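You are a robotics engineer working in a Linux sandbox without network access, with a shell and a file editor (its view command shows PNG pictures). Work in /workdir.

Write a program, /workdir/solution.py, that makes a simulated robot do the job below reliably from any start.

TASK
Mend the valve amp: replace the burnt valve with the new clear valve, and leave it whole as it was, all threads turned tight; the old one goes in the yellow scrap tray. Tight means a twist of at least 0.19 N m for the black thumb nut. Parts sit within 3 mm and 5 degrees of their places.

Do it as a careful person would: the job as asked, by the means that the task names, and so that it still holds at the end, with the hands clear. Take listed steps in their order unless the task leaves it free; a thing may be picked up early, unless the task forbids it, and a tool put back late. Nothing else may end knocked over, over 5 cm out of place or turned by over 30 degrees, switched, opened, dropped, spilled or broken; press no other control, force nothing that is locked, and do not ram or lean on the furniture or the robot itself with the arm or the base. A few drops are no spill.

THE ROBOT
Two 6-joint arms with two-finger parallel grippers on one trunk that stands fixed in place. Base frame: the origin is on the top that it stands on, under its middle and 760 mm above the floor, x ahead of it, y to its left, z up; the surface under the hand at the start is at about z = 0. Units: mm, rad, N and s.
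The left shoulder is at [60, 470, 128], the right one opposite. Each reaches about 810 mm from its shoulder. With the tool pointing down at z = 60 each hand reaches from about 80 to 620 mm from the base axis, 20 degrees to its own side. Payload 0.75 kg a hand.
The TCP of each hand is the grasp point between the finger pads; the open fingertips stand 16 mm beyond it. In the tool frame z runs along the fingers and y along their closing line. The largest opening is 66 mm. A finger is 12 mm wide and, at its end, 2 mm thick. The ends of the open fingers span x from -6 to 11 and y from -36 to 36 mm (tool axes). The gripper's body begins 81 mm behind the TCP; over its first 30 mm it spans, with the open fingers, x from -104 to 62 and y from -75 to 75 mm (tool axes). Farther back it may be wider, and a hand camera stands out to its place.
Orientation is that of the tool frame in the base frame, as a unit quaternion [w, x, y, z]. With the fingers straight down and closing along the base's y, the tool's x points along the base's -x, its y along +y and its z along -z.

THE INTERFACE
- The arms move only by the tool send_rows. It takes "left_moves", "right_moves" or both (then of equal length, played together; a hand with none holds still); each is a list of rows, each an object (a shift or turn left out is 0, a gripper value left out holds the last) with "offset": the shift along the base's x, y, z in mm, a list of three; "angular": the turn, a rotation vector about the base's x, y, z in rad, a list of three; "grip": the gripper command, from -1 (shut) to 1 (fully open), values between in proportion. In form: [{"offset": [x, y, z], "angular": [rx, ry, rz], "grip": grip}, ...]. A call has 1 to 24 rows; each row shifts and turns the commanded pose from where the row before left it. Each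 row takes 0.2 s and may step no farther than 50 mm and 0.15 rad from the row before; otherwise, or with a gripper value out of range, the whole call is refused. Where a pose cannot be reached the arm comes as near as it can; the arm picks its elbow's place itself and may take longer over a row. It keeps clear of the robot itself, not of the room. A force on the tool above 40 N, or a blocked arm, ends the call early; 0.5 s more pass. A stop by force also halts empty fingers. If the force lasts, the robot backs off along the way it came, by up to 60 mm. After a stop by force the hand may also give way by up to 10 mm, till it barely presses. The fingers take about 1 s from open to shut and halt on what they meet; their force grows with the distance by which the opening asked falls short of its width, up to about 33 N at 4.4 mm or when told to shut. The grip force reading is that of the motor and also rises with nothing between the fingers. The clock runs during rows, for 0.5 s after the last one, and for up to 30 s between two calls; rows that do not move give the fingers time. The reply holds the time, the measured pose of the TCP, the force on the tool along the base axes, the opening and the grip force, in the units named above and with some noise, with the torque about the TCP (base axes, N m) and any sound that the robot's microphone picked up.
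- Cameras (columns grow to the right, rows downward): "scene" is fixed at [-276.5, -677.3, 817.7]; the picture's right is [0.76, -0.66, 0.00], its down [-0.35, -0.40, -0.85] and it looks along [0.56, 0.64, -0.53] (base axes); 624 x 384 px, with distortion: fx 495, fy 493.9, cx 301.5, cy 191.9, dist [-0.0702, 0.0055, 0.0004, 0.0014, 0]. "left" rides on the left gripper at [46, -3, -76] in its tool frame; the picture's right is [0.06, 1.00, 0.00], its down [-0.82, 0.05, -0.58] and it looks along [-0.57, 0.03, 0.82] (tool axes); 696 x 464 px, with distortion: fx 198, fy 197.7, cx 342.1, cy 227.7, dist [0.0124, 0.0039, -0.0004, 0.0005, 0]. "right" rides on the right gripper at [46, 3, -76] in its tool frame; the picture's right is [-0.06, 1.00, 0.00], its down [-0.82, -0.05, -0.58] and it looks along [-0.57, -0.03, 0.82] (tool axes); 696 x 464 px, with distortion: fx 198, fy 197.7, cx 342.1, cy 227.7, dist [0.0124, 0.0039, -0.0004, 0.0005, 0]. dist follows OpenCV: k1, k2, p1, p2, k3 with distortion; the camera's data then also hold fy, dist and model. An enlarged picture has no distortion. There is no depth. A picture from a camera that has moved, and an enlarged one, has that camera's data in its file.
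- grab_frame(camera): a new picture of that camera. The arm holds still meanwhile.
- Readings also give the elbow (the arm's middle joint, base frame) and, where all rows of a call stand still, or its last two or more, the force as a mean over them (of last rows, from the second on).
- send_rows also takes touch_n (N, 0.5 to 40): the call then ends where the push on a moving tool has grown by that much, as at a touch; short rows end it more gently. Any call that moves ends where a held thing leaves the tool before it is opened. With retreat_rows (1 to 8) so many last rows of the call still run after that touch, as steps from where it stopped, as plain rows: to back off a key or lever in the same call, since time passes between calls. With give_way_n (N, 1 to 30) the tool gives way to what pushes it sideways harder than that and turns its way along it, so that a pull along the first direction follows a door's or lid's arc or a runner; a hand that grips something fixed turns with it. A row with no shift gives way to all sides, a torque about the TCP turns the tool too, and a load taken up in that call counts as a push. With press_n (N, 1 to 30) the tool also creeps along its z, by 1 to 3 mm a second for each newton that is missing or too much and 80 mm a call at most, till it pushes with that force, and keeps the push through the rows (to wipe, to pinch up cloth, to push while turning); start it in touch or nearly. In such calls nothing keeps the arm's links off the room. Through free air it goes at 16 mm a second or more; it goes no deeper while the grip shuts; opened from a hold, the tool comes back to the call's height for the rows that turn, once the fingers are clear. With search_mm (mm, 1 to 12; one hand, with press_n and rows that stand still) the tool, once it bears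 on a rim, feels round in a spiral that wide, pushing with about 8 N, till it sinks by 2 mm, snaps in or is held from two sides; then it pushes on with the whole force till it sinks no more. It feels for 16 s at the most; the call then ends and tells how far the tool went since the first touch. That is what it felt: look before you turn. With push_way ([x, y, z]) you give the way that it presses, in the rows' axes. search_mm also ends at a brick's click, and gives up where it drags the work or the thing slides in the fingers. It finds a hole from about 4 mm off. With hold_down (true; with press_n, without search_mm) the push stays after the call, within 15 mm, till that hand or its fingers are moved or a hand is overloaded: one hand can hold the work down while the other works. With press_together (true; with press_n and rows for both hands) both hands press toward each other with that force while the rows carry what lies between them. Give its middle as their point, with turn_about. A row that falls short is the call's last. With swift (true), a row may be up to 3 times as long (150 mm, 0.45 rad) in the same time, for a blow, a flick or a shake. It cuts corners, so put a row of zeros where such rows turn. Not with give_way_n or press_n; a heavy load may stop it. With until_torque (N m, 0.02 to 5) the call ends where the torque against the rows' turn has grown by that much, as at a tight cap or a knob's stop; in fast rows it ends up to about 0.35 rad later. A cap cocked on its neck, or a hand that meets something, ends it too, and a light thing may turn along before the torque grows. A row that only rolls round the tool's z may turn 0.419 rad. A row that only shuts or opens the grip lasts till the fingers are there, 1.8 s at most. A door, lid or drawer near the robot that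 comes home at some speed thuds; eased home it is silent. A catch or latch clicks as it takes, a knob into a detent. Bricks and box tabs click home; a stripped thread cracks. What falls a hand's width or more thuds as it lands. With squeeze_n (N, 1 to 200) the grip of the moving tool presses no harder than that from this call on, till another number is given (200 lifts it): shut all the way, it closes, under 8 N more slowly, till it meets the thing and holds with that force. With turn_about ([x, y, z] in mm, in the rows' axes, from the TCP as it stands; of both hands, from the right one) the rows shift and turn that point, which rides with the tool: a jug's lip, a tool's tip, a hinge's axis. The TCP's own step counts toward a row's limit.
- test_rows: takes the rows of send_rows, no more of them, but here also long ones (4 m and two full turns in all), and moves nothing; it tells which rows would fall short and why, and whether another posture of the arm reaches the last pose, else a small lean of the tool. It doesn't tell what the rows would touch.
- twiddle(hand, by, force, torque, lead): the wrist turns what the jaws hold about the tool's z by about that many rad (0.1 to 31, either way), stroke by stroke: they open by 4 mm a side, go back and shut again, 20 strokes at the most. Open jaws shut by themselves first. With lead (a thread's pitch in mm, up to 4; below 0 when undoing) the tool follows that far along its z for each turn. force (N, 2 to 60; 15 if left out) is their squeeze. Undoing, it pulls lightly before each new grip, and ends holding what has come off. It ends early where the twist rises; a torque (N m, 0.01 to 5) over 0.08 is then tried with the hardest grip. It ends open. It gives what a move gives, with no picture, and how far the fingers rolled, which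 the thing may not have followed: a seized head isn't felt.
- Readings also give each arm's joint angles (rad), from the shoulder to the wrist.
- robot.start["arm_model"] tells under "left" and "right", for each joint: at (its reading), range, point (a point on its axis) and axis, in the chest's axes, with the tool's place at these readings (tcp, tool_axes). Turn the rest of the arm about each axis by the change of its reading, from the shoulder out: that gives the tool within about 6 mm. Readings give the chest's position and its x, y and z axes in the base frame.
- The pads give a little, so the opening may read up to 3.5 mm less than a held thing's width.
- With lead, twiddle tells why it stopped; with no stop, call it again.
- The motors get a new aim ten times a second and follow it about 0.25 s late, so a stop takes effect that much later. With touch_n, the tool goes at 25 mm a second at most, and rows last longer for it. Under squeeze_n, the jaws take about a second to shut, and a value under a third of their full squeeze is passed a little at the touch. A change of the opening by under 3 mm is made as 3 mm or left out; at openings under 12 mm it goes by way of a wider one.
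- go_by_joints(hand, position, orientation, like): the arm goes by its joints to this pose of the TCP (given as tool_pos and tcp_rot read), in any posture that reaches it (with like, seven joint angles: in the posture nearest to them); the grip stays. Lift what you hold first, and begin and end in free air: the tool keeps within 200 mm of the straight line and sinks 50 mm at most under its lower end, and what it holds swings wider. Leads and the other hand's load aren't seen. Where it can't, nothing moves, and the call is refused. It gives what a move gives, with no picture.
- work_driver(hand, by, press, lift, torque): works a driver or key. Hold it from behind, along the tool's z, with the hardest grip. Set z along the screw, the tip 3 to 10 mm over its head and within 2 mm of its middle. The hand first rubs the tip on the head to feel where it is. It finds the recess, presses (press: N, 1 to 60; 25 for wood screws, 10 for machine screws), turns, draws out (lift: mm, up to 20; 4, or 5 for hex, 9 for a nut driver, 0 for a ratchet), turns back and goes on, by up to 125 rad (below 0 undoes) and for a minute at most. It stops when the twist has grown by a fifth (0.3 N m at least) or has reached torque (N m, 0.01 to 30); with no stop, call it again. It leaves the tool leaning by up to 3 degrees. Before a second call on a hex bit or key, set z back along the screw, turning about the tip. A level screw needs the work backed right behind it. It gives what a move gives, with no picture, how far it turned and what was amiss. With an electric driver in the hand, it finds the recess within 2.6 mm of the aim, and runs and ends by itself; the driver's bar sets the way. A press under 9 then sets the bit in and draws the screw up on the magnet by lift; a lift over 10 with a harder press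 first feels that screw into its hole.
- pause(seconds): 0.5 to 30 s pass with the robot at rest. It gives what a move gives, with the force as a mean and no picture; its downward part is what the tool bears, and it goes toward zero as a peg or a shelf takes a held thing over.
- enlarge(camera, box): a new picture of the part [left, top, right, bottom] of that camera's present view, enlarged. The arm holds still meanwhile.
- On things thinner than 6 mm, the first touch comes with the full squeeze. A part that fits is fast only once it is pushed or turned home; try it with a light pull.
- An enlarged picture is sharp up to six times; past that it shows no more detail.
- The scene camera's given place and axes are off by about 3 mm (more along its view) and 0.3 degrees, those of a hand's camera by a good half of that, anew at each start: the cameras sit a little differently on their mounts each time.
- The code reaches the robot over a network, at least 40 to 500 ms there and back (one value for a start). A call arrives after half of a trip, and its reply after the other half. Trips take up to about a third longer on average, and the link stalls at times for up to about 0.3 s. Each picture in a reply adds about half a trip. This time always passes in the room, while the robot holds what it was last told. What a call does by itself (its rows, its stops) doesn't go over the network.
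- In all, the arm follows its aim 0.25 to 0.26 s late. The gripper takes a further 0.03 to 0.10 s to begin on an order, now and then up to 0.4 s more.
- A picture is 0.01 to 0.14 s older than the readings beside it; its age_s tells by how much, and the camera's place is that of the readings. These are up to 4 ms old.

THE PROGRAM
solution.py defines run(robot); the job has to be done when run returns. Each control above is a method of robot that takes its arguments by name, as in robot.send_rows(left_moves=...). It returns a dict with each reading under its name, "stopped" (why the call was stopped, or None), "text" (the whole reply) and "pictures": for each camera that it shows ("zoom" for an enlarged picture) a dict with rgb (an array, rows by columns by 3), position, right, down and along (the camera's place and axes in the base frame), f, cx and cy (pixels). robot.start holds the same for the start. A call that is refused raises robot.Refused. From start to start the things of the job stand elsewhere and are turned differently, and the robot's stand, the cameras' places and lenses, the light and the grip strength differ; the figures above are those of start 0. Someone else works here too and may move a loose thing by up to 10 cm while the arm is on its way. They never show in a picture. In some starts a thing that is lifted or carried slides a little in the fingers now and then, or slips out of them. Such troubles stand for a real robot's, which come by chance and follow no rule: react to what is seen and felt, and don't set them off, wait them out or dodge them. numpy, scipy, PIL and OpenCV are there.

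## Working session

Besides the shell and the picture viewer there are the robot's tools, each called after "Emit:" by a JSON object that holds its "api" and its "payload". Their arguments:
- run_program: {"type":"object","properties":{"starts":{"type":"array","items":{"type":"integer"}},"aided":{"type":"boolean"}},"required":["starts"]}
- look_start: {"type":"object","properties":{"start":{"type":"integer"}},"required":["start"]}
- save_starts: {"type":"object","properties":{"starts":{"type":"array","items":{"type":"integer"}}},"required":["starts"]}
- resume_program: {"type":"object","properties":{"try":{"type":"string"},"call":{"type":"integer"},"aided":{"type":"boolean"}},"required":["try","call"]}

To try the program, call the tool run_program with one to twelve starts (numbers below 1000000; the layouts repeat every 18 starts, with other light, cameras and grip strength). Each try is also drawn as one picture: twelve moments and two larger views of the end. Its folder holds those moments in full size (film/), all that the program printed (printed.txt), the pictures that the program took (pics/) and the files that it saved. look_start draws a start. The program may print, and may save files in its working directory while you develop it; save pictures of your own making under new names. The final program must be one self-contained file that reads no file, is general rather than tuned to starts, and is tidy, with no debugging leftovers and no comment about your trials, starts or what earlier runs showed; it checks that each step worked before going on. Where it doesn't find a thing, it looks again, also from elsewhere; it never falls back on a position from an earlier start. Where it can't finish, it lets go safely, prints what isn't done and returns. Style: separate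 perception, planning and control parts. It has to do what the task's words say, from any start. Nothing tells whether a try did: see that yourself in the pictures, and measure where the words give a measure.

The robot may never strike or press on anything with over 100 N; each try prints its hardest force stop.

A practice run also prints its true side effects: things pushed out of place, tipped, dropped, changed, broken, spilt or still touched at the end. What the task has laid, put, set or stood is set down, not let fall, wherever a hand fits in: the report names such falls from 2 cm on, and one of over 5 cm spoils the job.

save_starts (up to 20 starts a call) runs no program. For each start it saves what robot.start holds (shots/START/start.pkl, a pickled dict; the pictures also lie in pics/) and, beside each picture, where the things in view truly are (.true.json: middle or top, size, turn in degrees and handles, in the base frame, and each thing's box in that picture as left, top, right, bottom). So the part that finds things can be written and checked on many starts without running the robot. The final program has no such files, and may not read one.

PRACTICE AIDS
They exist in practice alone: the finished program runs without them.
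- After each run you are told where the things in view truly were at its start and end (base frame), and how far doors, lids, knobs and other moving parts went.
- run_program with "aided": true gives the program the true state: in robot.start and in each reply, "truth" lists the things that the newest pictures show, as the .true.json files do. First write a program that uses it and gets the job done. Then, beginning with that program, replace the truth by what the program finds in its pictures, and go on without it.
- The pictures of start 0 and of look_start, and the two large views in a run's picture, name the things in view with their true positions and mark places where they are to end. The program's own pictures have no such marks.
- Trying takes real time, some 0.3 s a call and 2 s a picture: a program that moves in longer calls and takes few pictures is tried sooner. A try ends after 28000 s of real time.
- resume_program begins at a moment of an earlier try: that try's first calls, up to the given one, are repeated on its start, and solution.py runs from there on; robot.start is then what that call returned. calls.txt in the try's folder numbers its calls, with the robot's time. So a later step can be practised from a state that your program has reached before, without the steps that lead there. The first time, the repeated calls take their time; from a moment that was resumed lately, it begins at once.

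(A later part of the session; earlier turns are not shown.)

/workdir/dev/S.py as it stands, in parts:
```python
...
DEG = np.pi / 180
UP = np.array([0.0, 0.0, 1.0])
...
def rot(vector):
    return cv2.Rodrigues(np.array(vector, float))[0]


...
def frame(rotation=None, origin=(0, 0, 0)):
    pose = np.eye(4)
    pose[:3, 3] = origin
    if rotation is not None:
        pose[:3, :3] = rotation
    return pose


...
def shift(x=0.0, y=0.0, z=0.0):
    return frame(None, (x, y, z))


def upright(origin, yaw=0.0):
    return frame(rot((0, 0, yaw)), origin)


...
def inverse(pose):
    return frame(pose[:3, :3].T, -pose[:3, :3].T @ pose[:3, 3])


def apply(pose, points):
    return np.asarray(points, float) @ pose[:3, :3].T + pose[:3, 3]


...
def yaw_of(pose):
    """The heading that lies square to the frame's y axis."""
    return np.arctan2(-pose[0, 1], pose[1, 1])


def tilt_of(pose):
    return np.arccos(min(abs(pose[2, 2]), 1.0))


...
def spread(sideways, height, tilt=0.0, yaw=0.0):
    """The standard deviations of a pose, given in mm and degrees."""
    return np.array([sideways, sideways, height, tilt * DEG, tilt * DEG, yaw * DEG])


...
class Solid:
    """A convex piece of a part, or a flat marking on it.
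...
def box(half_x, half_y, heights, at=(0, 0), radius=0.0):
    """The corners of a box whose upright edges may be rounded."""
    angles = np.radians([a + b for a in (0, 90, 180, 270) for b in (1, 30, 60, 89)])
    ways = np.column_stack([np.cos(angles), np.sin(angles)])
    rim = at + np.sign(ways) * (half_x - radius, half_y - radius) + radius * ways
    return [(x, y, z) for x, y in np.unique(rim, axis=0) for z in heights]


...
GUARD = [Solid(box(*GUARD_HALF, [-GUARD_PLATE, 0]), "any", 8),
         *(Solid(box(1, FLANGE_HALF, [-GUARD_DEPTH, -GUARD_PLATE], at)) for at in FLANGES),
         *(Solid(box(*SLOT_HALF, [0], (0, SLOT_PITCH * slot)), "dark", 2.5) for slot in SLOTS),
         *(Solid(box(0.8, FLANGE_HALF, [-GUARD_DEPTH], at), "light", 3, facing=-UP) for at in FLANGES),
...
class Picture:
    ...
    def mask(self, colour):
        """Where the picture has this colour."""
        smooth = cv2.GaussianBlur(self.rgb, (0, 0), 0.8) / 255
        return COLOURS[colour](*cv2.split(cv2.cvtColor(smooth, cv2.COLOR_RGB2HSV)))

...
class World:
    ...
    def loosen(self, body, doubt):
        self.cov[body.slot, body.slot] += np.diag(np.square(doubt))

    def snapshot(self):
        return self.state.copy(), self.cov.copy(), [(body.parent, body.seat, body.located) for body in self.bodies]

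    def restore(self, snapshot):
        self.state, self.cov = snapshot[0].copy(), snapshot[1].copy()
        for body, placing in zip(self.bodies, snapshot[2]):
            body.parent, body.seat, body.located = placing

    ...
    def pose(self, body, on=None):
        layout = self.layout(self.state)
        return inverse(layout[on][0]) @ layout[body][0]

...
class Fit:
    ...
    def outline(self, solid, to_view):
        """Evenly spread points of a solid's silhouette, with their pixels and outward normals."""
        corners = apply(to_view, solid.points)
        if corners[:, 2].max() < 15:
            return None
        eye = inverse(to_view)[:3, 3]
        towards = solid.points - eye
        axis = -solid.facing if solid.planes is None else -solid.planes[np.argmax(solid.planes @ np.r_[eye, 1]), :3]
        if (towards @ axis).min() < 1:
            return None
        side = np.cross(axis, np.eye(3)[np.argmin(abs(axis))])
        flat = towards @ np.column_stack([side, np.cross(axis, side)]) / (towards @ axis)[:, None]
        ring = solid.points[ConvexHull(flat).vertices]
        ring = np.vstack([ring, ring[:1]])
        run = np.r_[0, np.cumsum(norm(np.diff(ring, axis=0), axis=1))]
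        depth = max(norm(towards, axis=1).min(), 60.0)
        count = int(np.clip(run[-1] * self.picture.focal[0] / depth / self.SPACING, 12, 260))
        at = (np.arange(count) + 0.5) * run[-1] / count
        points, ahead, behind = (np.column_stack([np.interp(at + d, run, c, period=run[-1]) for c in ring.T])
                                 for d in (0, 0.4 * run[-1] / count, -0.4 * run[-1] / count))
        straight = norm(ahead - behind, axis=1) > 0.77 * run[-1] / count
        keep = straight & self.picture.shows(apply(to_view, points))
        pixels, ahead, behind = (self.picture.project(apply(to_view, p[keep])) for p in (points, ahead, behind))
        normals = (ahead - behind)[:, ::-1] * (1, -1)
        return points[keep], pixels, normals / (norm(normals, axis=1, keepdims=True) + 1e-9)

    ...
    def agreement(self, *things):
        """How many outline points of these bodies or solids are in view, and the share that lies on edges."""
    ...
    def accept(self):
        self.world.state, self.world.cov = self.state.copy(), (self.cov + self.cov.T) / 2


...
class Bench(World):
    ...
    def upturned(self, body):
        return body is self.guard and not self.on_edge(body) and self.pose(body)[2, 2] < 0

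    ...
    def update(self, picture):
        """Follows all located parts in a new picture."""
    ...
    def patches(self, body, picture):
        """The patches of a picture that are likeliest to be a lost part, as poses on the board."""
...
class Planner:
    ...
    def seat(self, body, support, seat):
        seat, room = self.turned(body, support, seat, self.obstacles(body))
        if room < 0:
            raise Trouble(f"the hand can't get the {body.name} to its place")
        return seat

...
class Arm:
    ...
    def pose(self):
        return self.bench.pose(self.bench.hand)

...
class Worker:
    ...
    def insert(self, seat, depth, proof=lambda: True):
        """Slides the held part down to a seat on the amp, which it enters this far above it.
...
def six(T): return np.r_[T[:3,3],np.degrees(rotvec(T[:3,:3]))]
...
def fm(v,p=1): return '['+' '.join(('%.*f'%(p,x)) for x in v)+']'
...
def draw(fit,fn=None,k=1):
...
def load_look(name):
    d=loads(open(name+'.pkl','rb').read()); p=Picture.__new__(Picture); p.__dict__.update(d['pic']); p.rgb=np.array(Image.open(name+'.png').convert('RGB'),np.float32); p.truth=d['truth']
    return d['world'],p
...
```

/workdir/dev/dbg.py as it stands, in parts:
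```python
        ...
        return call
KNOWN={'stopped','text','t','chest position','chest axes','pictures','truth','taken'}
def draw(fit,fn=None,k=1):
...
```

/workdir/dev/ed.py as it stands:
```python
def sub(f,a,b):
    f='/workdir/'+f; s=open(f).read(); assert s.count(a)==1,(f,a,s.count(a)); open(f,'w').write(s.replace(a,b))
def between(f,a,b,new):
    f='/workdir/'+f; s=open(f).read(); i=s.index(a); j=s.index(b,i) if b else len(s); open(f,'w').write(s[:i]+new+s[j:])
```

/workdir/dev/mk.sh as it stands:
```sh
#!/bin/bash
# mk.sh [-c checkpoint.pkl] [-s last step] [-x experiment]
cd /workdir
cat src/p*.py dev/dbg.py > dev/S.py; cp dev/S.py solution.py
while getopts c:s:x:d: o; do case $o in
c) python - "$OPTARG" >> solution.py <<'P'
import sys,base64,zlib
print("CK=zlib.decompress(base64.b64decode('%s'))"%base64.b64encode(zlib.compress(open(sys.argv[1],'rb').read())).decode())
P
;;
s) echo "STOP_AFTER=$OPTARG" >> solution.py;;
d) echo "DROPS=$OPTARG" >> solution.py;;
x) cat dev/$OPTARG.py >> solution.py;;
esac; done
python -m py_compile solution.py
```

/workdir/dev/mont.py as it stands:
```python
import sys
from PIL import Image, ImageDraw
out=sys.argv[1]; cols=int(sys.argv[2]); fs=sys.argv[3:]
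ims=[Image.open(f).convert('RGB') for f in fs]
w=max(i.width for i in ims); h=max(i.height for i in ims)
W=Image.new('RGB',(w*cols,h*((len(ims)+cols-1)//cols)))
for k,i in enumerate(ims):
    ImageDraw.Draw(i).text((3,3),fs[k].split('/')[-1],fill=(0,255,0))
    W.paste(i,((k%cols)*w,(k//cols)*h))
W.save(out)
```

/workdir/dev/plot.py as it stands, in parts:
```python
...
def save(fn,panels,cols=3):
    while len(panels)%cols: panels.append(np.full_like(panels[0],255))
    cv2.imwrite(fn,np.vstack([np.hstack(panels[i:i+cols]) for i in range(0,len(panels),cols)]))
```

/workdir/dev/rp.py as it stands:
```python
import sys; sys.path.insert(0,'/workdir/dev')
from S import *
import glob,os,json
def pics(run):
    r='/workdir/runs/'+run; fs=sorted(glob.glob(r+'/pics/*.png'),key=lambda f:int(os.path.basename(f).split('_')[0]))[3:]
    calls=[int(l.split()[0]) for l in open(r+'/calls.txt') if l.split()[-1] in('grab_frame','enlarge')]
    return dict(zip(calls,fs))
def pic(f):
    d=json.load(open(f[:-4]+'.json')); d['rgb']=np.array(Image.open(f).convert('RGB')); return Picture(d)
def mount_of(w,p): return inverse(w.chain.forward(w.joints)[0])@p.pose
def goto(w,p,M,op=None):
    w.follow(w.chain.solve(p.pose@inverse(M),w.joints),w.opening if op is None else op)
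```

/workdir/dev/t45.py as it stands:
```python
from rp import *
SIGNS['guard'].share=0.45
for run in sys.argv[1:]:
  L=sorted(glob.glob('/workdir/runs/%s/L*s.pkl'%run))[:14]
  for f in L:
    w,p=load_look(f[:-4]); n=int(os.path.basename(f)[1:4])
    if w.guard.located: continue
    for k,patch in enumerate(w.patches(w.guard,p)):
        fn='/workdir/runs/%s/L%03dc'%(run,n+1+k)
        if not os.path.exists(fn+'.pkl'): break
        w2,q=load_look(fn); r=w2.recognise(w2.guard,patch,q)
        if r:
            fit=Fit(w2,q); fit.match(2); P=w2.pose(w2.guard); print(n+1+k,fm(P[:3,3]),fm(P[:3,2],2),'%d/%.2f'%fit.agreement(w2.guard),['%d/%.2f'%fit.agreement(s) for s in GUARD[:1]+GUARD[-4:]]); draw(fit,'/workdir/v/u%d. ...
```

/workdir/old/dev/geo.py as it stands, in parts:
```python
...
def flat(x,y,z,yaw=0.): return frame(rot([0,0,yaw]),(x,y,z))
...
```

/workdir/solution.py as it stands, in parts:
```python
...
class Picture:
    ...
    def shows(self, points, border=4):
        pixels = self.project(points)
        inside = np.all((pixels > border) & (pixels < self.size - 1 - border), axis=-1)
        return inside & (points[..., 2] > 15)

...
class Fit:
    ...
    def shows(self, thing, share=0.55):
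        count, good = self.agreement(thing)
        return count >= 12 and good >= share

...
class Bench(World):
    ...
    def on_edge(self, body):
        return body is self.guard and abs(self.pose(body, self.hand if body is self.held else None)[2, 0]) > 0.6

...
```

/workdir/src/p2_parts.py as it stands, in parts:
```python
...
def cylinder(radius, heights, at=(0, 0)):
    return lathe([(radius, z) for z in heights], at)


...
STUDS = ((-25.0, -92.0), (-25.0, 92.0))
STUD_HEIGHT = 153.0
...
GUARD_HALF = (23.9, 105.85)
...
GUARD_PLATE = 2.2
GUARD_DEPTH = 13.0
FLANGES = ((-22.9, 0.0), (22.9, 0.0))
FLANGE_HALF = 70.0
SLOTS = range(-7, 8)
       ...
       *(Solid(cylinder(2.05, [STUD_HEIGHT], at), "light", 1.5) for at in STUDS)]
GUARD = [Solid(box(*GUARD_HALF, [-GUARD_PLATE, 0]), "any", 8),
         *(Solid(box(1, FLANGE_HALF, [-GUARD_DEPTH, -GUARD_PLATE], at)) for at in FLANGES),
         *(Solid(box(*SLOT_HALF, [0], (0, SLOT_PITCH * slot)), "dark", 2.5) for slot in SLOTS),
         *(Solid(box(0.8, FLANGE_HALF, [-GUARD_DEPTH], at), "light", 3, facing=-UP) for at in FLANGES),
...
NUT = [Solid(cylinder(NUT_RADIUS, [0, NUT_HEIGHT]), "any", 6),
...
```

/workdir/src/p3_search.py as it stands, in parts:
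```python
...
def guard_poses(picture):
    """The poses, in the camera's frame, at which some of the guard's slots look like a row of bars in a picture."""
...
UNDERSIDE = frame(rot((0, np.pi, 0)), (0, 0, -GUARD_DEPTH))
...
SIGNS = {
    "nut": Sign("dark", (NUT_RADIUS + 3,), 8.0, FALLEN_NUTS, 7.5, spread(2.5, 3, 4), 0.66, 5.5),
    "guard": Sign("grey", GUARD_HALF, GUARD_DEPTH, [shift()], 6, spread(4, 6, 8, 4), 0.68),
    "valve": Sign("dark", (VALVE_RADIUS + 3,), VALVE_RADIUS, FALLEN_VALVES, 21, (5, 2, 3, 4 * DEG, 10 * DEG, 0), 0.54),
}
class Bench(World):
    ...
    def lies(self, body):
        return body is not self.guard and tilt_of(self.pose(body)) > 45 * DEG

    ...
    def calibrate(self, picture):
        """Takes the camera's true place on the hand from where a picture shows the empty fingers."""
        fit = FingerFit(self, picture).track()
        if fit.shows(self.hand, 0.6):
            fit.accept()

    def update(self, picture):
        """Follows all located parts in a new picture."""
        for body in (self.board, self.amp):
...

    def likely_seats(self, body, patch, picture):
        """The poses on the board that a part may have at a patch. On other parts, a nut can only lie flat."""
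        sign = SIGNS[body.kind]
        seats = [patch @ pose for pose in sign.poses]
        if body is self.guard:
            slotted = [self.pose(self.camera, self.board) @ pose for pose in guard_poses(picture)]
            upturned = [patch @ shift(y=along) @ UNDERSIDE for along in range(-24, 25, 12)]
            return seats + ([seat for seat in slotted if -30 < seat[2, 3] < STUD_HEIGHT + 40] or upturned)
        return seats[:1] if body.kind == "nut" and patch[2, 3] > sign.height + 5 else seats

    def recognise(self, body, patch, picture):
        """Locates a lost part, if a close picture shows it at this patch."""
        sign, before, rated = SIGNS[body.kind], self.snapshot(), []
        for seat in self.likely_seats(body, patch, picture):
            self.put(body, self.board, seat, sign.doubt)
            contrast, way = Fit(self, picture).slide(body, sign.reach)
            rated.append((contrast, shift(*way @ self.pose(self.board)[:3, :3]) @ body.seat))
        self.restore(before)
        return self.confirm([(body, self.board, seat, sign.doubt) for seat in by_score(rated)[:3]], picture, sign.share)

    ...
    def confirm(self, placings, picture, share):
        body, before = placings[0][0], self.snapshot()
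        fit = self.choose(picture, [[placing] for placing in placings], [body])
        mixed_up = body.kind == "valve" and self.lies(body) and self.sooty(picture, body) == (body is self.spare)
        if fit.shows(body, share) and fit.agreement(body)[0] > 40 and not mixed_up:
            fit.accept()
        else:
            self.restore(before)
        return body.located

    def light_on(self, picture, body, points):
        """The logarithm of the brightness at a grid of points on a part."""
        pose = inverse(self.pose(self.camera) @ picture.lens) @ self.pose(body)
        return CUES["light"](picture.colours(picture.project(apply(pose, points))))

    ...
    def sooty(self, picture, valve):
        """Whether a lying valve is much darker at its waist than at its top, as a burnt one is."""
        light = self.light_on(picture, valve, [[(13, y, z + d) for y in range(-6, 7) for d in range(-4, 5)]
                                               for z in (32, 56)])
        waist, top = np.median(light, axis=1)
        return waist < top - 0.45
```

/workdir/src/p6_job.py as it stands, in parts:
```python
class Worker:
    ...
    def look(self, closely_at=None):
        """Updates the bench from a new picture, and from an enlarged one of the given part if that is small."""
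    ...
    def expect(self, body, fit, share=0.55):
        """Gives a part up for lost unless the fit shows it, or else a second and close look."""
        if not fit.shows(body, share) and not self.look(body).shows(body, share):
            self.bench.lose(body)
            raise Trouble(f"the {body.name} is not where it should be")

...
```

View /workdir/v/m.png

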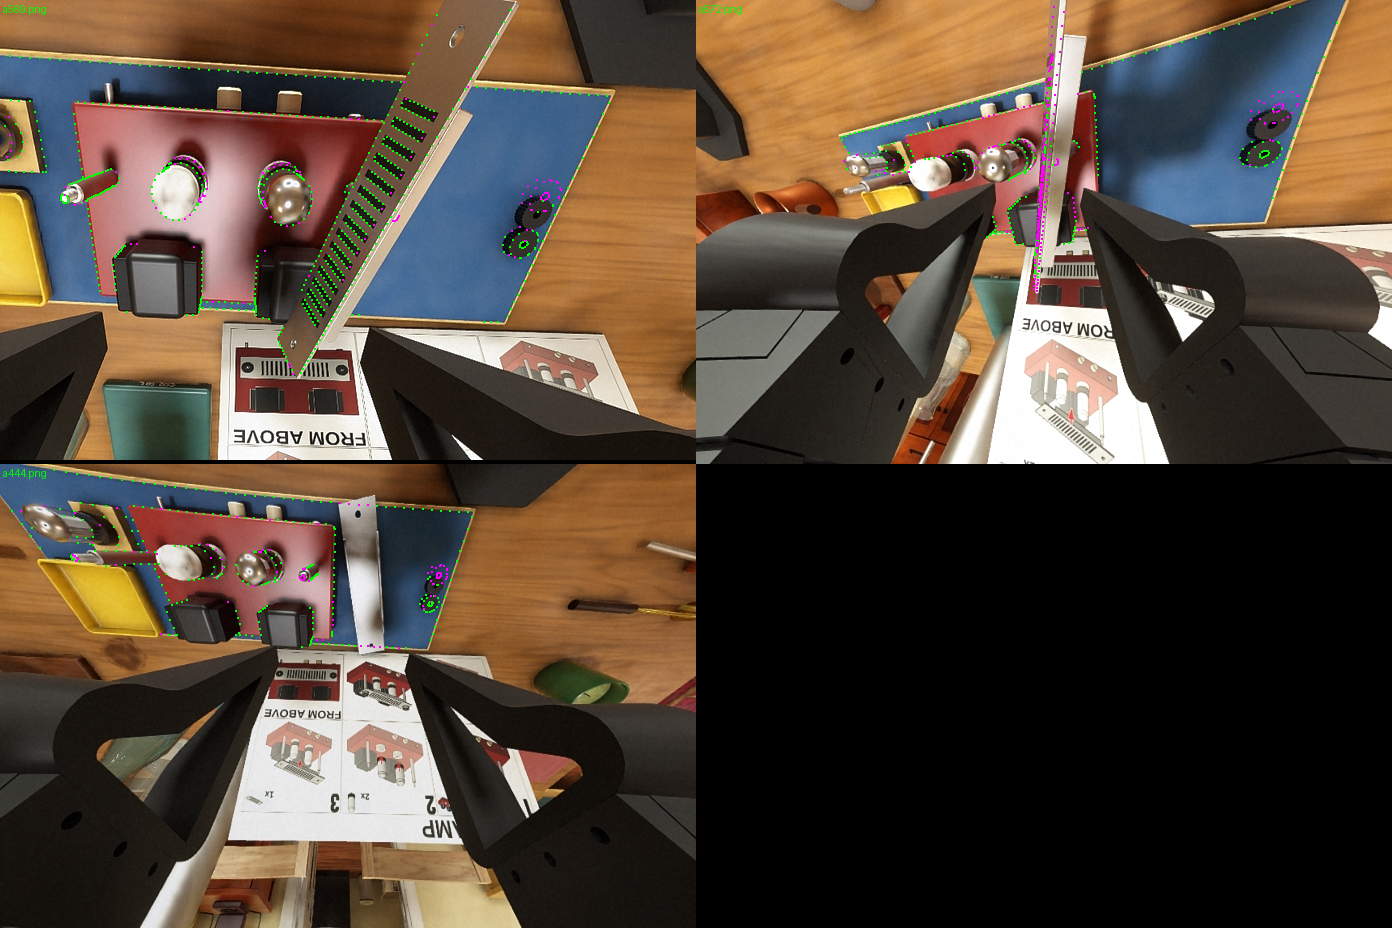

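```bash
cd /workdir && python - <<'E'
import sys; sys.path.insert(0,'dev')
from ed import *
sub('src/p3_perception.py','''        if (towards @ axis).min() < 1:
''','''        grazing = 0.15 * norm(towards, axis=1).min() if solid.planes is None else 1
        if (towards @ axis).min() < grazing:
''')
E
bash dev/mk.sh; cat > dev/t48.py <<'E'
from rp import *
import S
ns=[int(f[-7:-4]) for f in sorted(glob.glob('/workdir/runs/078_start231/L???.pkl'))]
data=[(n,*load_look('/workdir/runs/078_start231/L%d'%n)) for n in ns]
data=[(n,w,p) for n,w,p in data if w.guard.located and (w.upturned(w.guard) or n in(572,573))]
for half,x,cue in((0.8,22.9,'light'),(0.6,22.9,'light'),(1.0,22.9,'any'),(1.1,22.8,'any'),(1.25,22.65,'any')):
    S.GUARD[-4:-2]=[Solid(box(half,70,[-13 if cue=='light' else -12.5],(s*x,0)),cue,3,facing=-UP) for s in(-1,1)]
    out=[]
    for n,w,p in data:
        s=w.snapshot(); f=w.update(p); out.append('%d:%.2f'%(n,f.agreement(w.guard)[1]))
        if half==0.8 and n in(452,455): draw(f,'/workdir/v/a%d.png'%n,2)
        w.restore(s)
    print(half,x,cue,*out)
E
python dev/t48.py; python -c "
from PIL import Image
Image.open('v/a452.png').crop((400,0,1000,500)).save('v/m.png')"
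```

```text
0.8 22.9 light 207:0.58 212:0.70 215:0.54 230:0.71 235:0.59 238:0.46 300:0.68 305:0.65 308:0.64 447:0.73 452:0.60 455:0.48 572:0.25 573:0.28
0.6 22.9 light 207:0.59 212:0.53 215:0.59 230:0.68 235:0.46 238:0.37 300:0.68 305:0.65 308:0.65 447:0.72 452:0.48 455:0.41 572:0.25 573:0.28
1.0 22.9 any 207:0.73 212:0.86 215:0.78 230:0.69 235:0.71 238:0.62 300:0.55 305:0.76 308:0.64 447:0.71 452:0.73 455:0.62 572:0.25 573:0.28
1.1 22.8 any 207:0.74 212:0.89 215:0.76 230:0.74 235:0.82 238:0.67 300:0.59 305:0.86 308:0.72 447:0.73 452:0.78 455:0.69 572:0.25 573:0.28
1.25 22.65 any 207:0.74 212:0.89 215:0.72 230:0.81 235:0.86 238:0.72 300:0.65 305:0.95 308:0.95 447:0.75 452:0.83 455:0.79 572:0.25 573:0.28
```

View /workdir/v/m.png

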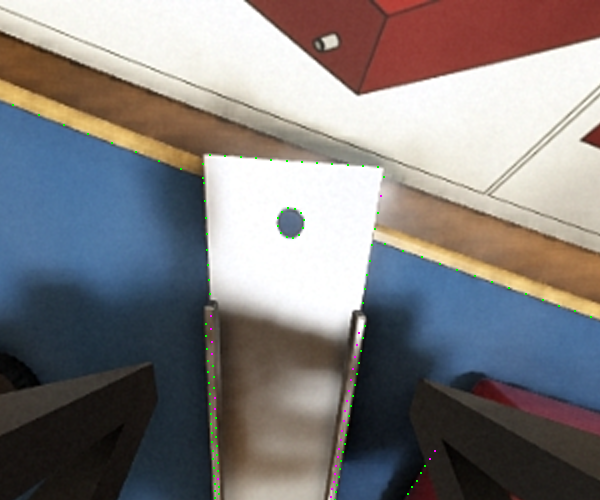

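```bash
cd /workdir && grep -n "grazing" src/*.py && sed -i "s/^for half,x,cue in.*/for half,x,cue in((1.25,22.65,'any'),(1.4,22.5,'any'),(1.5,22.4,'any'),(1.6,22.35,'any')):/" dev/t48.py && cat >> dev/t48.py <<'E'
for n,w,p in data[-2:]:
    f=w.update(p); print(n,fm(w.pose(w.camera,w.guard)[:3,3]),['%d/%.1f'%f.agreement(s) for s in S.GUARD])
E
python dev/t48.py
```

```text
src/p3_perception.py:215:        grazing = 0.15 * norm(towards, axis=1).min() if solid.planes is None else 1
src/p3_perception.py:216:        if (towards @ axis).min() < grazing:
1.25 22.65 any 207:0.74 212:0.89 215:0.72 230:0.81 235:0.86 238:0.72 300:0.65 305:0.95 308:0.95 447:0.75 452:0.83 455:0.79 572:0.25 573:0.28
1.4 22.5 any 207:0.75 212:0.82 215:0.68 230:0.82 235:0.87 238:0.63 300:0.68 305:0.96 308:0.97 447:0.81 452:0.79 455:0.84 572:0.25 573:0.28
1.5 22.4 any 207:0.73 212:0.80 215:0.68 230:0.79 235:0.82 238:0.61 300:0.68 305:0.95 308:0.97 447:0.78 452:0.70 455:0.66 572:0.25 573:0.28
1.6 22.35 any 207:0.74 212:0.78 215:0.72 230:0.72 235:0.66 238:0.60 300:0.69 305:0.91 308:0.95 447:0.76 452:0.64 455:0.63 572:0.25 573:0.28
572 [-140.1 -52.6 6.7] ['101/0.2', '0/0.0', '0/0.0', '0/0.0', '0/0.0', '0/0.0', '0/0.0', '0/0.0', '0/0.0', '0/0.0', '0/0.0', '0/0.0', '0/0.0', '0/0.0', '0/0.0', '0/0.0', '0/0.0', '0/0.0', '0/0.0', '0/0.0', '0/0.0', '0/0.0']
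573 [-139.8 -53.0 5.9] ['100/0.3', '0/0.0', '0/0.0', '0/0.0', '0/0.0', '0/0.0', '0/0.0', '0/0.0', '0/0.0', '0/0.0', '0/0.0', '0/0.0', '0/0.0', '0/0.0', '0/0.0', '0/0.0', '0/0.0', '0/0.0', '0/0.0', '0/0.0', '0/0.0', '0/0.0']
```

```bash
cd /workdir && python - <<'E'
import sys; sys.path.insert(0,'dev')
from ed import *
sub('src/p2_parts.py','FLANGES = ((-22.9, 0.0), (22.9, 0.0))\nFLANGE_HALF = 70.0','FLANGES = ((-22.55, 0.0), (22.55, 0.0))\nFLANGE_HALF = (1.35, 70.0)')
sub('src/p2_parts.py','box(1, FLANGE_HALF, ','box(*FLANGE_HALF, ')
sub('src/p2_parts.py','box(0.8, FLANGE_HALF, [-GUARD_DEPTH], at), "light"','box(*FLANGE_HALF, [0.5 - GUARD_DEPTH], at), "any"')
E
bash dev/mk.sh; python - <<'E'
import sys; sys.path.insert(0,'/workdir/dev')
from rp import *
ims=[]
for d in (spread(0,0),spread(1,1,1.5,1),spread(2,2,3,2)):
    w,p=load_look('/workdir/runs/078_start231/L572'); w.loosen(w.guard,d); f=w.update(p); ims.append(draw(f,None,3)[:900,900:1300]); print(fm(six(w.pose(w.guard))),f.agreement(w.guard),tilt_of(w.pose(w.guard))/DEG)
Image.fromarray(np.hstack(ims)).save('/workdir/v/m.png')
E
```

```text
[255.8 235.2 142.0 62.2 58.6 -91.3] (101, np.float64(0.24752475247524752)) 74.63057094172886
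[255.7 234.8 142.4 62.9 58.2 -91.8] (101, np.float64(0.43564356435643564)) 74.71540077661045
[255.7 234.9 142.4 65.0 58.8 -91.4] (101, np.float64(0.38613861386138615)) 76.36491395258173
```

View /workdir/v/m.png

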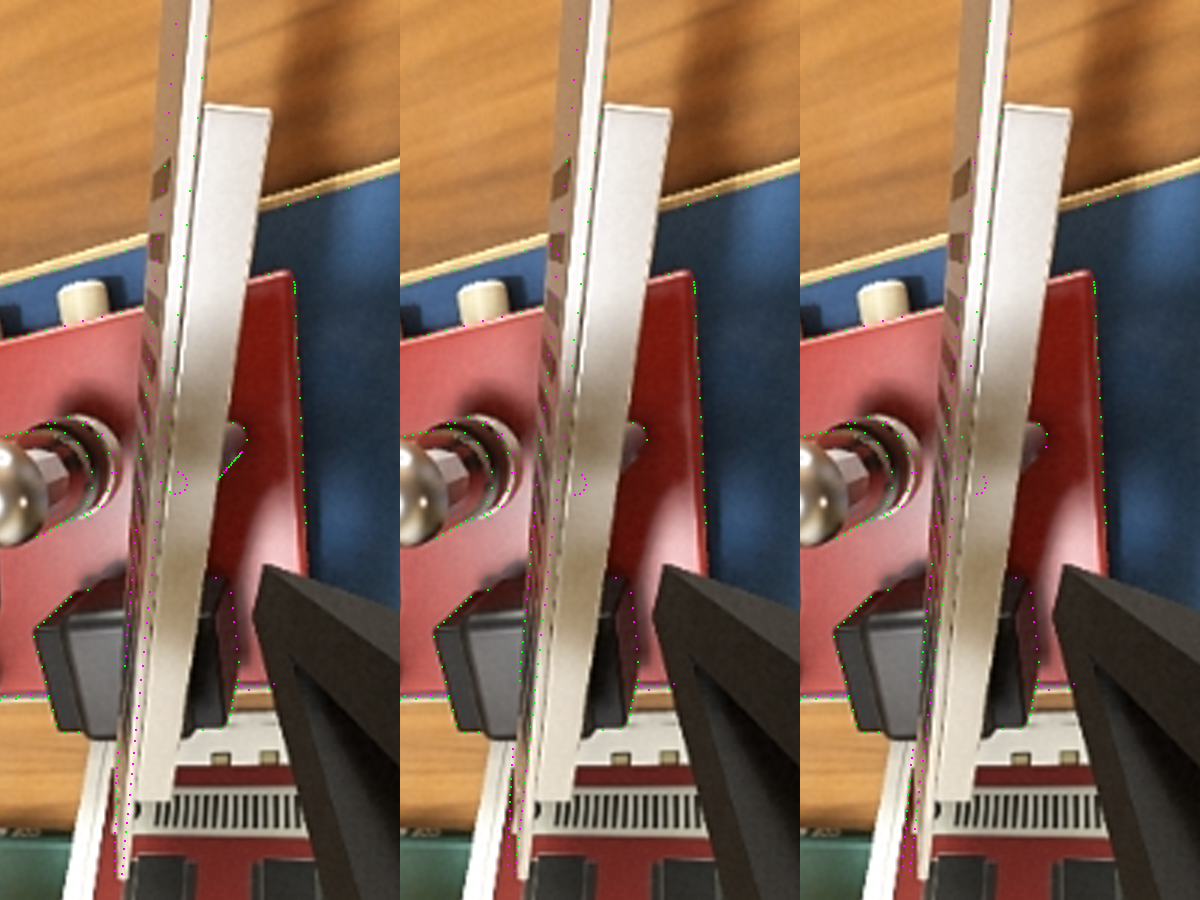

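```bash
cd /workdir && python - <<'E'
import sys; sys.path.insert(0,'dev')
from ed import *
sub('src/p6_job.py','''        """Gives a part up for lost unless the fit shows it, or else a second and close look."""
        if not fit.shows(body, share) and not self.look(body).shows(body, share):
''','''        """Gives a part up for lost unless the fit shows it, or else a close look. The guard's edge shows too little."""
        if not (self.bench.on_edge(body) or fit.shows(body, share) or self.look(body).shows(body, share)):
''')
E
ls runs/078_start231/ck*; bash dev/mk.sh -c runs/078_start231/ck561.pkl -x x4; echo "FALLEN=True; STAGES=[(0.5,0),(0.5,1),(0.4,0),(0.7,1),(0.9,1),(0.05,0)]" >> solution.py
```

```text
runs/078_start231/ck199.pkl
runs/078_start231/ck275.pkl
runs/078_start231/ck292.pkl
runs/078_start231/ck364.pkl
runs/078_start231/ck379.pkl
runs/078_start231/ck412.pkl
runs/078_start231/ck432.pkl
runs/078_start231/ck493.pkl
runs/078_start231/ck508.pkl
runs/078_start231/ck541.pkl
runs/078_start231/ck561.pkl
```

Emit:
{"api": "resume_program", "payload": {"try": "078_start231", "call": 561, "aided": true}}

```text
start 231: the program ran to its end; ended at 1007 s after 179 calls; force stops 2, the hardest at 50 N; side effects: amp guard is still touched; amp guard was dropped, not set down; picture: runs/079_start231/film.png
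truly, at the start (base frame, mm): red valve amp middle [258.0, 150.0, 88.0], turned -90.0 degrees; steel valve guard middle [240.0, 150.0, 146.0], turned -90.0 degrees; clear valve middle [240.0, 186.0, 103.0], turned -90.0 degrees; clear valve middle [220.0, -35.0, 54.0], turned -90.0 degrees; black thumb nut middle [240.0, 242.0, 158.0], turned -90.0 degrees; black thumb nut middle [240.0, 58.0, 158.0], turned -90.0 degrees; burnt valve middle [240.0, 114.0, 103.0], turned -90.0 degrees; amp scrap top [309.0, -82.0, 15.0], turned -90.0 degrees; music box lid middle [268.0, -630.0, 80.0], turned to -0.0 degrees (shut 0.0, open 100.0); valve amp leaflet middle [464.0, 356.0, 133.0], turned -90.0 degrees; coffee mill crank middle [490.0, -383.0, 101.0], turned to 0.0 degrees (shut 0.0, open 360.0); coffee bean jar middle [470.0, -470.0, 50.0], turned -90.0 degrees; music box crank middle [280.0, -657.0, 40.0], turned to 0.0 degrees (shut 0.0, open 360.0); music box middle [270.0, -630.0, 38.0], turned -90.0 degrees; coffee pot middle [270.0, -263.0, 45.0], turned 90.0 degrees; tea glass middle [450.0, -620.0, 43.0], turned 90.0 degrees
truly, at the end (base frame, mm): red valve amp middle [258.0, 150.0, 88.0], turned -90.0 degrees; steel valve guard middle [111.0, 236.0, 40.0], turned -4.0 degrees; clear valve middle [240.0, 185.0, 103.0], turned -91.0 degrees; clear valve middle [220.0, -35.0, 54.0], turned -90.0 degrees; black thumb nut middle [287.0, 433.0, 17.0], turned -92.0 degrees; black thumb nut middle [236.0, 446.0, 17.0], turned -69.0 degrees; burnt valve middle [240.0, 114.0, 103.0], turned -90.0 degrees; amp scrap top [309.0, -82.0, 15.0], turned -90.0 degrees; repair work board middle [265.0, 150.0, 13.0], turned -90.0 degrees; music box lid middle [268.0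, -630.0, 80.0], turned to -0.0 degrees (shut 0.0, open 100.0); coffee mill crank middle [490.0, -383.0, 101.0], turned to 0.0 degrees (shut 0.0, open 360.0); coffee bean jar middle [470.0, -470.0, 50.0], turned -90.0 degrees; music box crank middle [280.0, -657.0, 40.0], turned to 0.0 degrees (shut 0.0, open 360.0); music box middle [270.0, -630.0, 38.0], turned -90.0 degrees; coffee pot middle [270.0, -263.0, 45.0], turned 90.0 degrees; tea glass middle [450.0, -620.0, 43.0], turned 90.0 degrees
truly, parts that move: music box lid turns from 0 (shut) to 100 (open) degrees: -0 at the start, -0 to -0 on the way, -0 at the end; coffee mill crank turns from 0 (shut) to 360 (open) degrees: 0 at the start, 0 to 0 on the way, 0 at the end; music box crank turns from 0 (shut) to 360 (open) degrees: 0 at the start, 0 to 0 on the way, 0 at the end; soda stand head slides from 0 (shut) to 150 (open) mm: 0 at the start, 0 to 0 on the way, 0 at the end; soda siphon stand gas button slides from 0 (shut) to 6 (open) mm: -0 at the start, -0 to -0 on the way, -0 at the end
fell: ([299.0, 373.0, 18.0], 44.0, 'tilt', 0, [11.0, 24.0]) call 562
Trouble: staged.
-> True ([266.0, 335.0, 18.0], 0.0, 'tilt', 0, [11.0, 24.0]) call 589
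stage 0.5 0 from 589
fell: ([117.0, 197.0, 31.0], 0.0, 'tilt', 19, [-9.0, 71.0]) call 608
Trouble: staged.
-> True ([265.0, 334.0, 18.0], 0.0, 'tilt', 0, [11.0, 24.0]) call 639
stage 0.5 1 from 639
fell: ([339.0, 350.0, 18.0], -61.0, 'tilt', 1, [10.0, 27.0]) call 656
Trouble: staged.
-> True ([267.0, 339.0, 18.0], 0.0, 'tilt', 0, [11.0, 24.0]) call 694
stage 0.4 0 from 694
fell: ([111.0, 236.0, 40.0], -4.0, 'tilt', 162, [0.0, 80.0]) call 713
Trouble: staged.
Trouble: the guard is not where it should be.
Trouble: the guard is not where it should be.
-> False ([111.0, 236.0, 40.0], -4.0, 'tilt', 162, [0.0, 80.0]) call 740
```

```bash
cd /workdir && grep -v "lag\|settled" runs/079_start231/log.txt | sed -n '/^#714 /,$p' | cut -c1-240 | head -60
```

```text
#714 go_by_joints t 978.9 p [247.9 217.7 204.8] J6 0.719 F [-0.7 -0.4 0.8] T [-0.05 -0.04 0.00] op 65.7 0.0  {'stops so far': '2, the hardest at 50 N'}
- survey
#715 1r [0.0 0.0 0.0] 0.00 g66 t 979.7 p [248.0 217.6 204.5] J6 0.719 F [-0.1 0.1 0.8] T [-0.05 -0.03 -0.03] op 65.7 0.2  {'stops so far': '2, the hardest at 50 N'}
- travel
#716 7r [-2.1 -71.5 131.7] 0.30 t 981.7 p [247.7 146.6 334.6] J6 1.129 F [-2.3 5.8 -4.0] T [-0.06 0.02 -0.08] op 65.7 0.0  {'stops so far': '2, the hardest at 50 N'}
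   calibrate [47.62 -2.98 -76.37 -28.21 -26.54 83.56]
   discover True [273.4 159.2 11.7 -0.0 0.0 2.9] [0.1 -0.2 -0.1 0.0 0.0 0.1] [-2.8 0.0 0.1 0.0 2.2 -5.0]
- spot
#718 look board:73/0.88 amp:163/0.79 nut0:33/0.03 nut1:34/0.26 v0:21/0.81 v1:22/0.55 new:20/0.65 | hand [-14.4 4.3 322.2 0.2 -0.1 -0.3] corr [0.0 -0.0 0.0 -0.0 -0.0 -0.0]
   not shown guard 302/0.00
   patches guard ['[220 183 153]', '[120 458 14]', '[132 243 14]', '[255 5 25]']
   not shown guard 240/0.12
   not shown guard 214/0.05
   confirm True [135.3 245.5 4.3 -121.5 121.7 -15.5] mid [135.3 245.5 4.3]
   T steel valve guard [111.0, 236.0, 40.0] -4.0 162
#723 look board:106/0.91 amp:309/0.83 guard:69/0.77 nut0:35/0.00 nut1:36/0.19 v0:52/0.67 v1:53/0.51 | hand [-14.6 4.2 322.0 0.1 -0.1 -0.3] corr [0.1 0.0 -0.2 -0.0 0.0 -0.0]
- reach
- travel
#724 17r [-181.2 94.1 -294.8] -0.05 t 990.2 p [64.9 234.7 49.0] J6 1.976 F [-1.5 -0.6 10.5] T [-0.26 -0.02 0.02] op 65.8 0.1  {'stops so far': '2, the hardest at 50 N'}
#725 1r [0.0 0.0 0.0] 0.00 g66 t 991.0 p [64.6 233.9 48.3] J6 1.977 F [-1.2 -2.4 9.5] T [-0.17 -0.04 -0.03] op 65.9 0.8  {'stops so far': '2, the hardest at 50 N'}
#726 look board:30/0.50 amp:75/0.67 guard:146/0.03 v0:15/0.60 v1:31/0.39 | hand [-190.3 93.5 35.9 -4.4 -13.2 -4.1] corr [0.2 0.2 -0.0 -0.1 0.0 0.1]
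   not shown guard 146/0.03
#727 look board:30/0.47 amp:75/0.67 guard:113/0.04 v0:15/0.60 v1:31/0.35 | hand [-190.3 93.4 35.9 -4.4 -13.2 -4.1] corr [0.1 -0.0 0.0 -0.0 0.0 0.0]
   not shown guard 113/0.04
!! TROUBLE the guard is not where it should be
- retreat
#728 16r [0.0 0.0 157.1] 0.00 t 995.6 p [65.7 243.4 192.4] J6 1.808 F [-0.2 -0.3 -2.7] T [-0.07 -0.04 0.02] op 65.7 0.1  {'stops so far': '2, the hardest at 50 N'}
#729 go_by_joints t 996.4 p [64.9 243.8 191.8] J6 1.808 F [0.6 0.4 1.4] T [-0.02 0.05 0.06] op 65.7 0.1  {'stops so far': '2, the hardest at 50 N'}
- survey
#730 1r [0.0 0.0 0.0] 0.00 g66 t 997.2 p [64.9 243.9 191.7] J6 1.808 F [0.0 0.1 1.8] T [-0.02 0.03 0.01] op 65.7 0.1  {'stops so far': '2, the hardest at 50 N'}
- travel
#731 10r [183.3 -99.0 137.7] 0.06 t 999.9 p [248.1 145.0 322.6] J6 1.147 F [-2.1 3.9 -4.3] T [-0.05 -0.08 0.07] op 65.7 0.0  {'stops so far': '2, the hardest at 50 N'}
   calibrate [47.62 -2.98 -76.38 -28.21 -26.54 83.56]
   discover True [273.3 159.2 11.7 -0.0 0.0 2.9] [0.2 -0.2 -0.1 0.0 0.0 0.1] [-2.8 0.0 0.1 0.0 2.2 -5.0]
- spot
#733 look board:74/0.91 amp:162/0.78 nut0:33/0.00 nut1:33/0.21 v0:24/0.71 v1:23/0.52 new:20/0.70 | hand [-14.0 2.8 310.5 0.9 0.6 0.6] corr [0.0 -0.0 0.1 -0.0 -0.0 -0.0]
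   confirm True [187.7 246.9 17.0 -120.9 120.6 -15.5] mid [187.7 246.9 17.0]
   T steel valve guard [111.0, 236.0, 40.0] -4.0 162
#735 look board:106/0.92 amp:320/0.84 guard:70/0.73 nut0:35/0.03 nut1:36/0.17 v0:54/0.69 v1:56/0.73 | hand [-14.1 2.7 310.1 0.8 0.7 0.6] corr [0.0 0.0 -0.2 -0.0 0.0 -0.0]
- reach
- travel
#736 16r [-128.6 88.4 -269.4] -0.06 t 1005.0 p [118.7 234.1 58.9] J6 1.744 F [1.1 0.3 1.4] T [0.04 -0.02 0.04] op 65.7 0.0  {'stops so far': '2, the hardest at 50 N'}
#737 1r [0.0 0.0 0.0] 0.00 g66 t 1005.8 p [118.7 234.6 58.2] J6 1.740 F [-1.0 -0.3 0.2] T [0.02 -0.06 0.00] op 65.8 0.2  {'stops so far': '2, the hardest at 50 N'}
#738 look board:22/0.73 amp:95/0.72 guard:95/0.19 v1:39/0.56 | hand [-138.3 94.4 45.6 -1.9 -13.6 -2.9] corr [0.3 0.2 -0.1 -0.0 -0.0 -0.0]
   not shown guard 95/0.19
#739 look board:22/0.73 amp:95/0.73 guard:85/0.25 v1:39/0.59 | hand [-138.2 94.4 45.6 -1.9 -13.7 -2.9] corr [0.1 0.0 -0.0 -0.0 -0.0 -0.0]
   not shown guard 85/0.25
!! TROUBLE the guard is not where it should be
cpu 29.526226941
```

```bash
cd /workdir && grep -n "STOP" runs/079_start231/log.txt | cut -c1-260; grep -m3 "stops so far" runs/079_start231/log.txt | cut -c1-220; sed -i "s/KNOWN={'stopped'/KNOWN={'stops so far','stopped'/" dev/dbg.py; python - <<'E'
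import sys; sys.path.insert(0,'/workdir/dev')
from rp import *
for n in (718,723):
    w,p=load_look('/workdir/runs/079_start231/L%d'%n); f=w.update(p); draw(f,'/workdir/v/a%d.png'%n)
E
python dev/mont.py v/m.png 2 v/a718.png v/a723.png
```

```text
#563 go_by_joints t 794.4 p [254.0 257.4 209.3] J6 0.703 F [-0.4 -0.4 1.6] T [-0.03 0.01 0.00] op 66.0 0.1  {'stops so far': '2, the hardest at 50 N'}
#564 1r [0.0 0.0 0.0] 0.00 g66 t 795.2 p [254.0 257.4 209.3] J6 0.703 F [0.2 -0.5 2.2] T [-0.01 -0.01 0.02] op 66.0 0.1  {'stops so far': '2, the hardest at 50 N'}
#565 8r [-8.7 -112.6 130.4] 0.21 t 797.4 p [245.7 144.1 334.2] J6 1.131 F [-2.1 4.1 -3.2] T [-0.04 -0.05 -0.04] op 66.0 0.0  {'stops so far': '2, the hardest at 50 N'}
```

View /workdir/v/m.png

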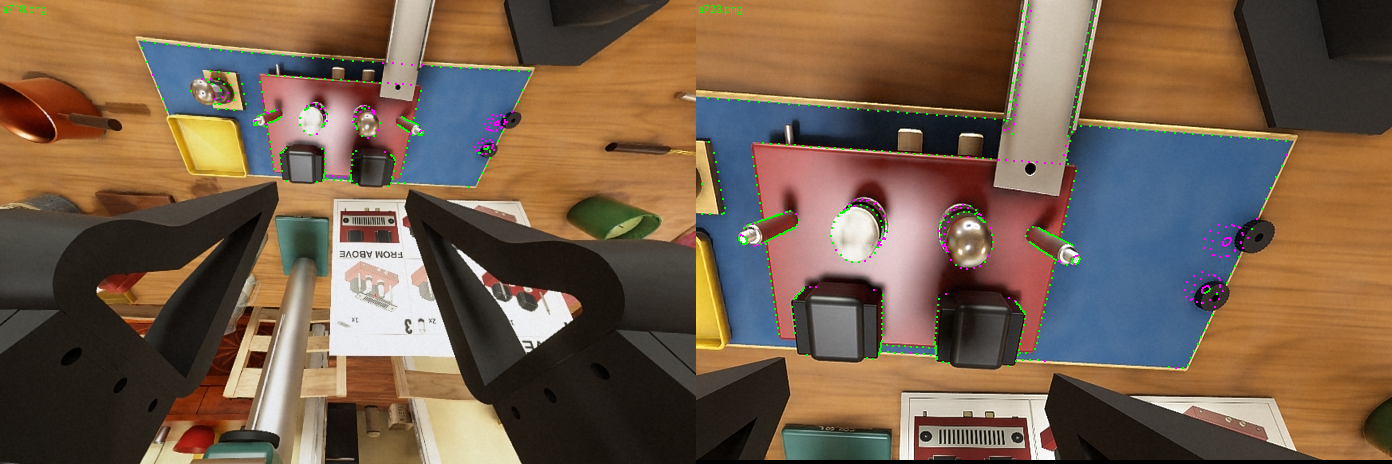

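```bash
cd /workdir && python - <<'E'
import sys; sys.path.insert(0,'dev')
from ed import *
f='src/p2_parts.py'
sub(f,'''         *(Solid(cylinder(3.7, [-GUARD_PLATE], (0, y)), "dark", 5, facing=-UP) for _, y in STUDS)]''','''         *GUARD_HOLES]''')
sub(f,'''GUARD = [''','''GUARD_HOLES = [Solid(cylinder(3.7, [-GUARD_PLATE], (0, y)), "dark", 5, facing=-UP) for _, y in STUDS]
GUARD = [''')
f='src/p3_search.py'
between(f,'    def likely_seats','    def recognise','''    def upturned_seats(self, patch):
        """The poses on the board at which the guard's underside covers a patch, level or with one end propped up."""
        sight = apply(inverse(patch), self.pose(self.camera, self.board)[:3, 3])
        for slope in np.radians(range(-45, 46, 9)):
            lift = shift(*sight / sight[2] * GUARD_HALF[1] * abs(np.sin(slope)))
            turn = upright((0, 0, 0), -np.tan(slope) * sight[0] / sight[2]) @ frame(rot((slope, 0, 0)))
            yield from (patch @ shift(y=along) @ lift @ turn @ UNDERSIDE for along in range(-84, 85, 12))

    def likely_seats(self, body, patch, picture):
        """The poses on the board that a part may have at a patch. On other parts, a nut can only lie flat."""
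        sign = SIGNS[body.kind]
        seats = [patch @ pose for pose in sign.poses]
        if body is self.guard:
            slotted = [self.pose(self.camera, self.board) @ pose for pose in guard_poses(picture)]
            slotted = [seat for seat in slotted if -30 < seat[2, 3] < STUD_HEIGHT + 40]
            return seats + (slotted or list(self.upturned_seats(patch)))
        return seats[:1] if body.kind == "nut" and patch[2, 3] > sign.height + 5 else seats

''')
between(f,'''        mixed_up = ''','''            fit.accept()
        else:
            self.restore(before)
        return body.located''','''        if fit.shows(body, share) and fit.agreement(body)[0] > 40 and self.genuine(body, fit):
''')
sub(f,'''    def light_on(''','''    def genuine(self, body, fit):
        """Tells a fallen valve from the other one, and the guard's plain underside, by its holes, from other strips."""
        if self.upturned(body):
            return fit.shows(GUARD[0], 0.65) and fit.agreement(*GUARD_HOLES)[1] > 0.6
        return body.kind != "valve" or not self.lies(body) or self.sooty(fit.picture, body) != (body is self.spare)

    def light_on(''')
E
bash dev/mk.sh; sed -i 's/\[:14\]/[-NV:]/; s/^SIGNS.*/SIGNS["guard"].share=0.5; NV=17/' dev/t45.py; sed -i 's/r=w2.recognise(w2.guard,patch,q)/t=time.process_time(); r=w2.recognise(w2.guard,patch,q); t=time.process_time()-t/; s/print(n+1+k,/print(run[:3],n+1+k,"%.1fs"%t,/' dev/t45.py; for r in 075 073 079; do OMP_NUM_THREADS=1 OPENBLAS_NUM_THREADS=1 timeout 550 python dev/t45.py ${r}_start231 > v/o$r.txt 2>&1 & done; wait; cat v/o075.txt v/o073.txt v/o079.txt | cut -c1-150
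```

```text
075 315 2.8s [257.4 318.0 8.7] [0.02 -0.01 -1.00] 206/0.91 ['38/1.00', '78/1.00', '78/0.77', '12/1.00', '0/0.00']
075 322 2.6s [257.0 318.2 8.1] [0.00 0.01 -1.00] 208/0.83 ['64/1.00', '64/0.86', '68/0.60', '12/1.00', '0/0.00']
075 344 3.0s [257.5 318.1 9.6] [0.01 -0.01 -1.00] 229/0.86 ['57/1.00', '74/1.00', '74/0.55', '12/1.00', '12/1.00']
075 379 2.6s [256.3 320.7 9.1] [0.01 -0.03 -1.00] 100/0.85 ['27/1.00', '47/1.00', '14/0.14', '0/0.00', '12/0.75']
079 569 0.7s [297.3 385.3 21.8] [-0.02 0.00 1.00] 288/1.00 ['99/1.00', '0/0.00', '0/0.00', '0/0.00', '0/0.00']
079 616 1.1s [120.3 199.5 34.9] [-0.31 -0.01 0.95] 178/1.00 ['69/1.00', '0/0.00', '0/0.00', '0/0.00', '0/0.00']
079 665 0.8s [336.0 362.5 25.7] [-0.01 -0.01 1.00] 215/0.92 ['94/0.83', '0/0.00', '0/0.00', '0/0.00', '0/0.00']
079 722 2.5s [117.3 239.0 31.8] [0.32 0.04 -0.95] 133/0.98 ['51/0.98', '36/1.00', '34/1.00', '12/0.92', '0/0.00']
```

```bash
cd /workdir && cat > dev/t49.py <<'E'
from rp import *
L=sorted(glob.glob('/workdir/runs/073_start231/L*s.pkl'))[-17:]; ims=[]
for f in L:
    w,p=load_look(f[:-4]); n=int(os.path.basename(f)[1:4]); B=w.pose(w.board)
    T=B@shift(156-265,136-150,61-11)@upright((0,0,0),(-90+7)*DEG)@frame(rot((40*DEG,0,0)))@shift(z=6.5)@UNDERSIDE
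    c=w.pose(w.camera)[:3,3]; g=c+(T[:3,3]-c)*(c[2]-14)/(c[2]-T[2,3])
    print(n,fm(c,0),'ground',fm(g,0),[fm(np.r_[(B@x)[:3,3],yaw_of(x)/DEG],0) for x in w.patches(w.guard,p)])
    if abs(c[1]-140)<60:
        im=p.rgb.astype(np.uint8); im[p.mask('grey')]=(255,0,255); ims.append(im[:260,100:600])
Image.fromarray(np.vstack([np.hstack(ims[:2]),np.hstack(ims[2:4])])).save('/workdir/v/m.png')
E
python dev/t49.py | head -10
```

```text
291 [164 423 367] ground [164 99 14] ['[370 410 14 -2]', '[188 215 153 73]', '[112 463 14 4]']
297 [272 427 361] ground [149 98 14] ['[372 360 14 -2]', '[315 253 153 172]', '[335 -67 25 -2]']
303 [69 420 368] ground [177 100 14] ['[365 365 14 -2]', '[160 105 14 73]', '[15 473 14 4]', '[190 430 25 88]']
313 [212 152 399] ground [158 137 14] ['[355 181 153 88]', '[115 458 14 1]', '[178 148 153 88]', '[292 425 25 88]']
320 [209 187 368] ground [158 132 14] ['[350 186 153 88]', '[173 156 153 88]', '[130 475 14 1]', '[325 303 25 88]']
327 [180 153 367] ground [162 137 14] ['[355 181 153 88]', '[102 448 14 1]', '[178 143 153 88]', '[252 -125 25 4]']
334 [281 155 365] ground [148 136 14] ['[375 363 14 1]', '[340 298 153 -2]', '[208 155 153 64]', '[147 150 14 88]']
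341 [173 289 371] ground [163 118 14] ['[235 210 153 109]', '[105 455 14 1]', '[355 368 25 4]', '[192 290 25 25]']
348 [278 294 364] ground [148 117 14] ['[335 285 153 133]', '[375 485 14 175]', '[297 285 25 16]', '[310 105 153 -2]']
355 [83 148 366] ground [175 137 14] ['[170 138 25 100]', '[358 178 153 88]', '[183 130 153 76]', '[42 575 14 142]']
```

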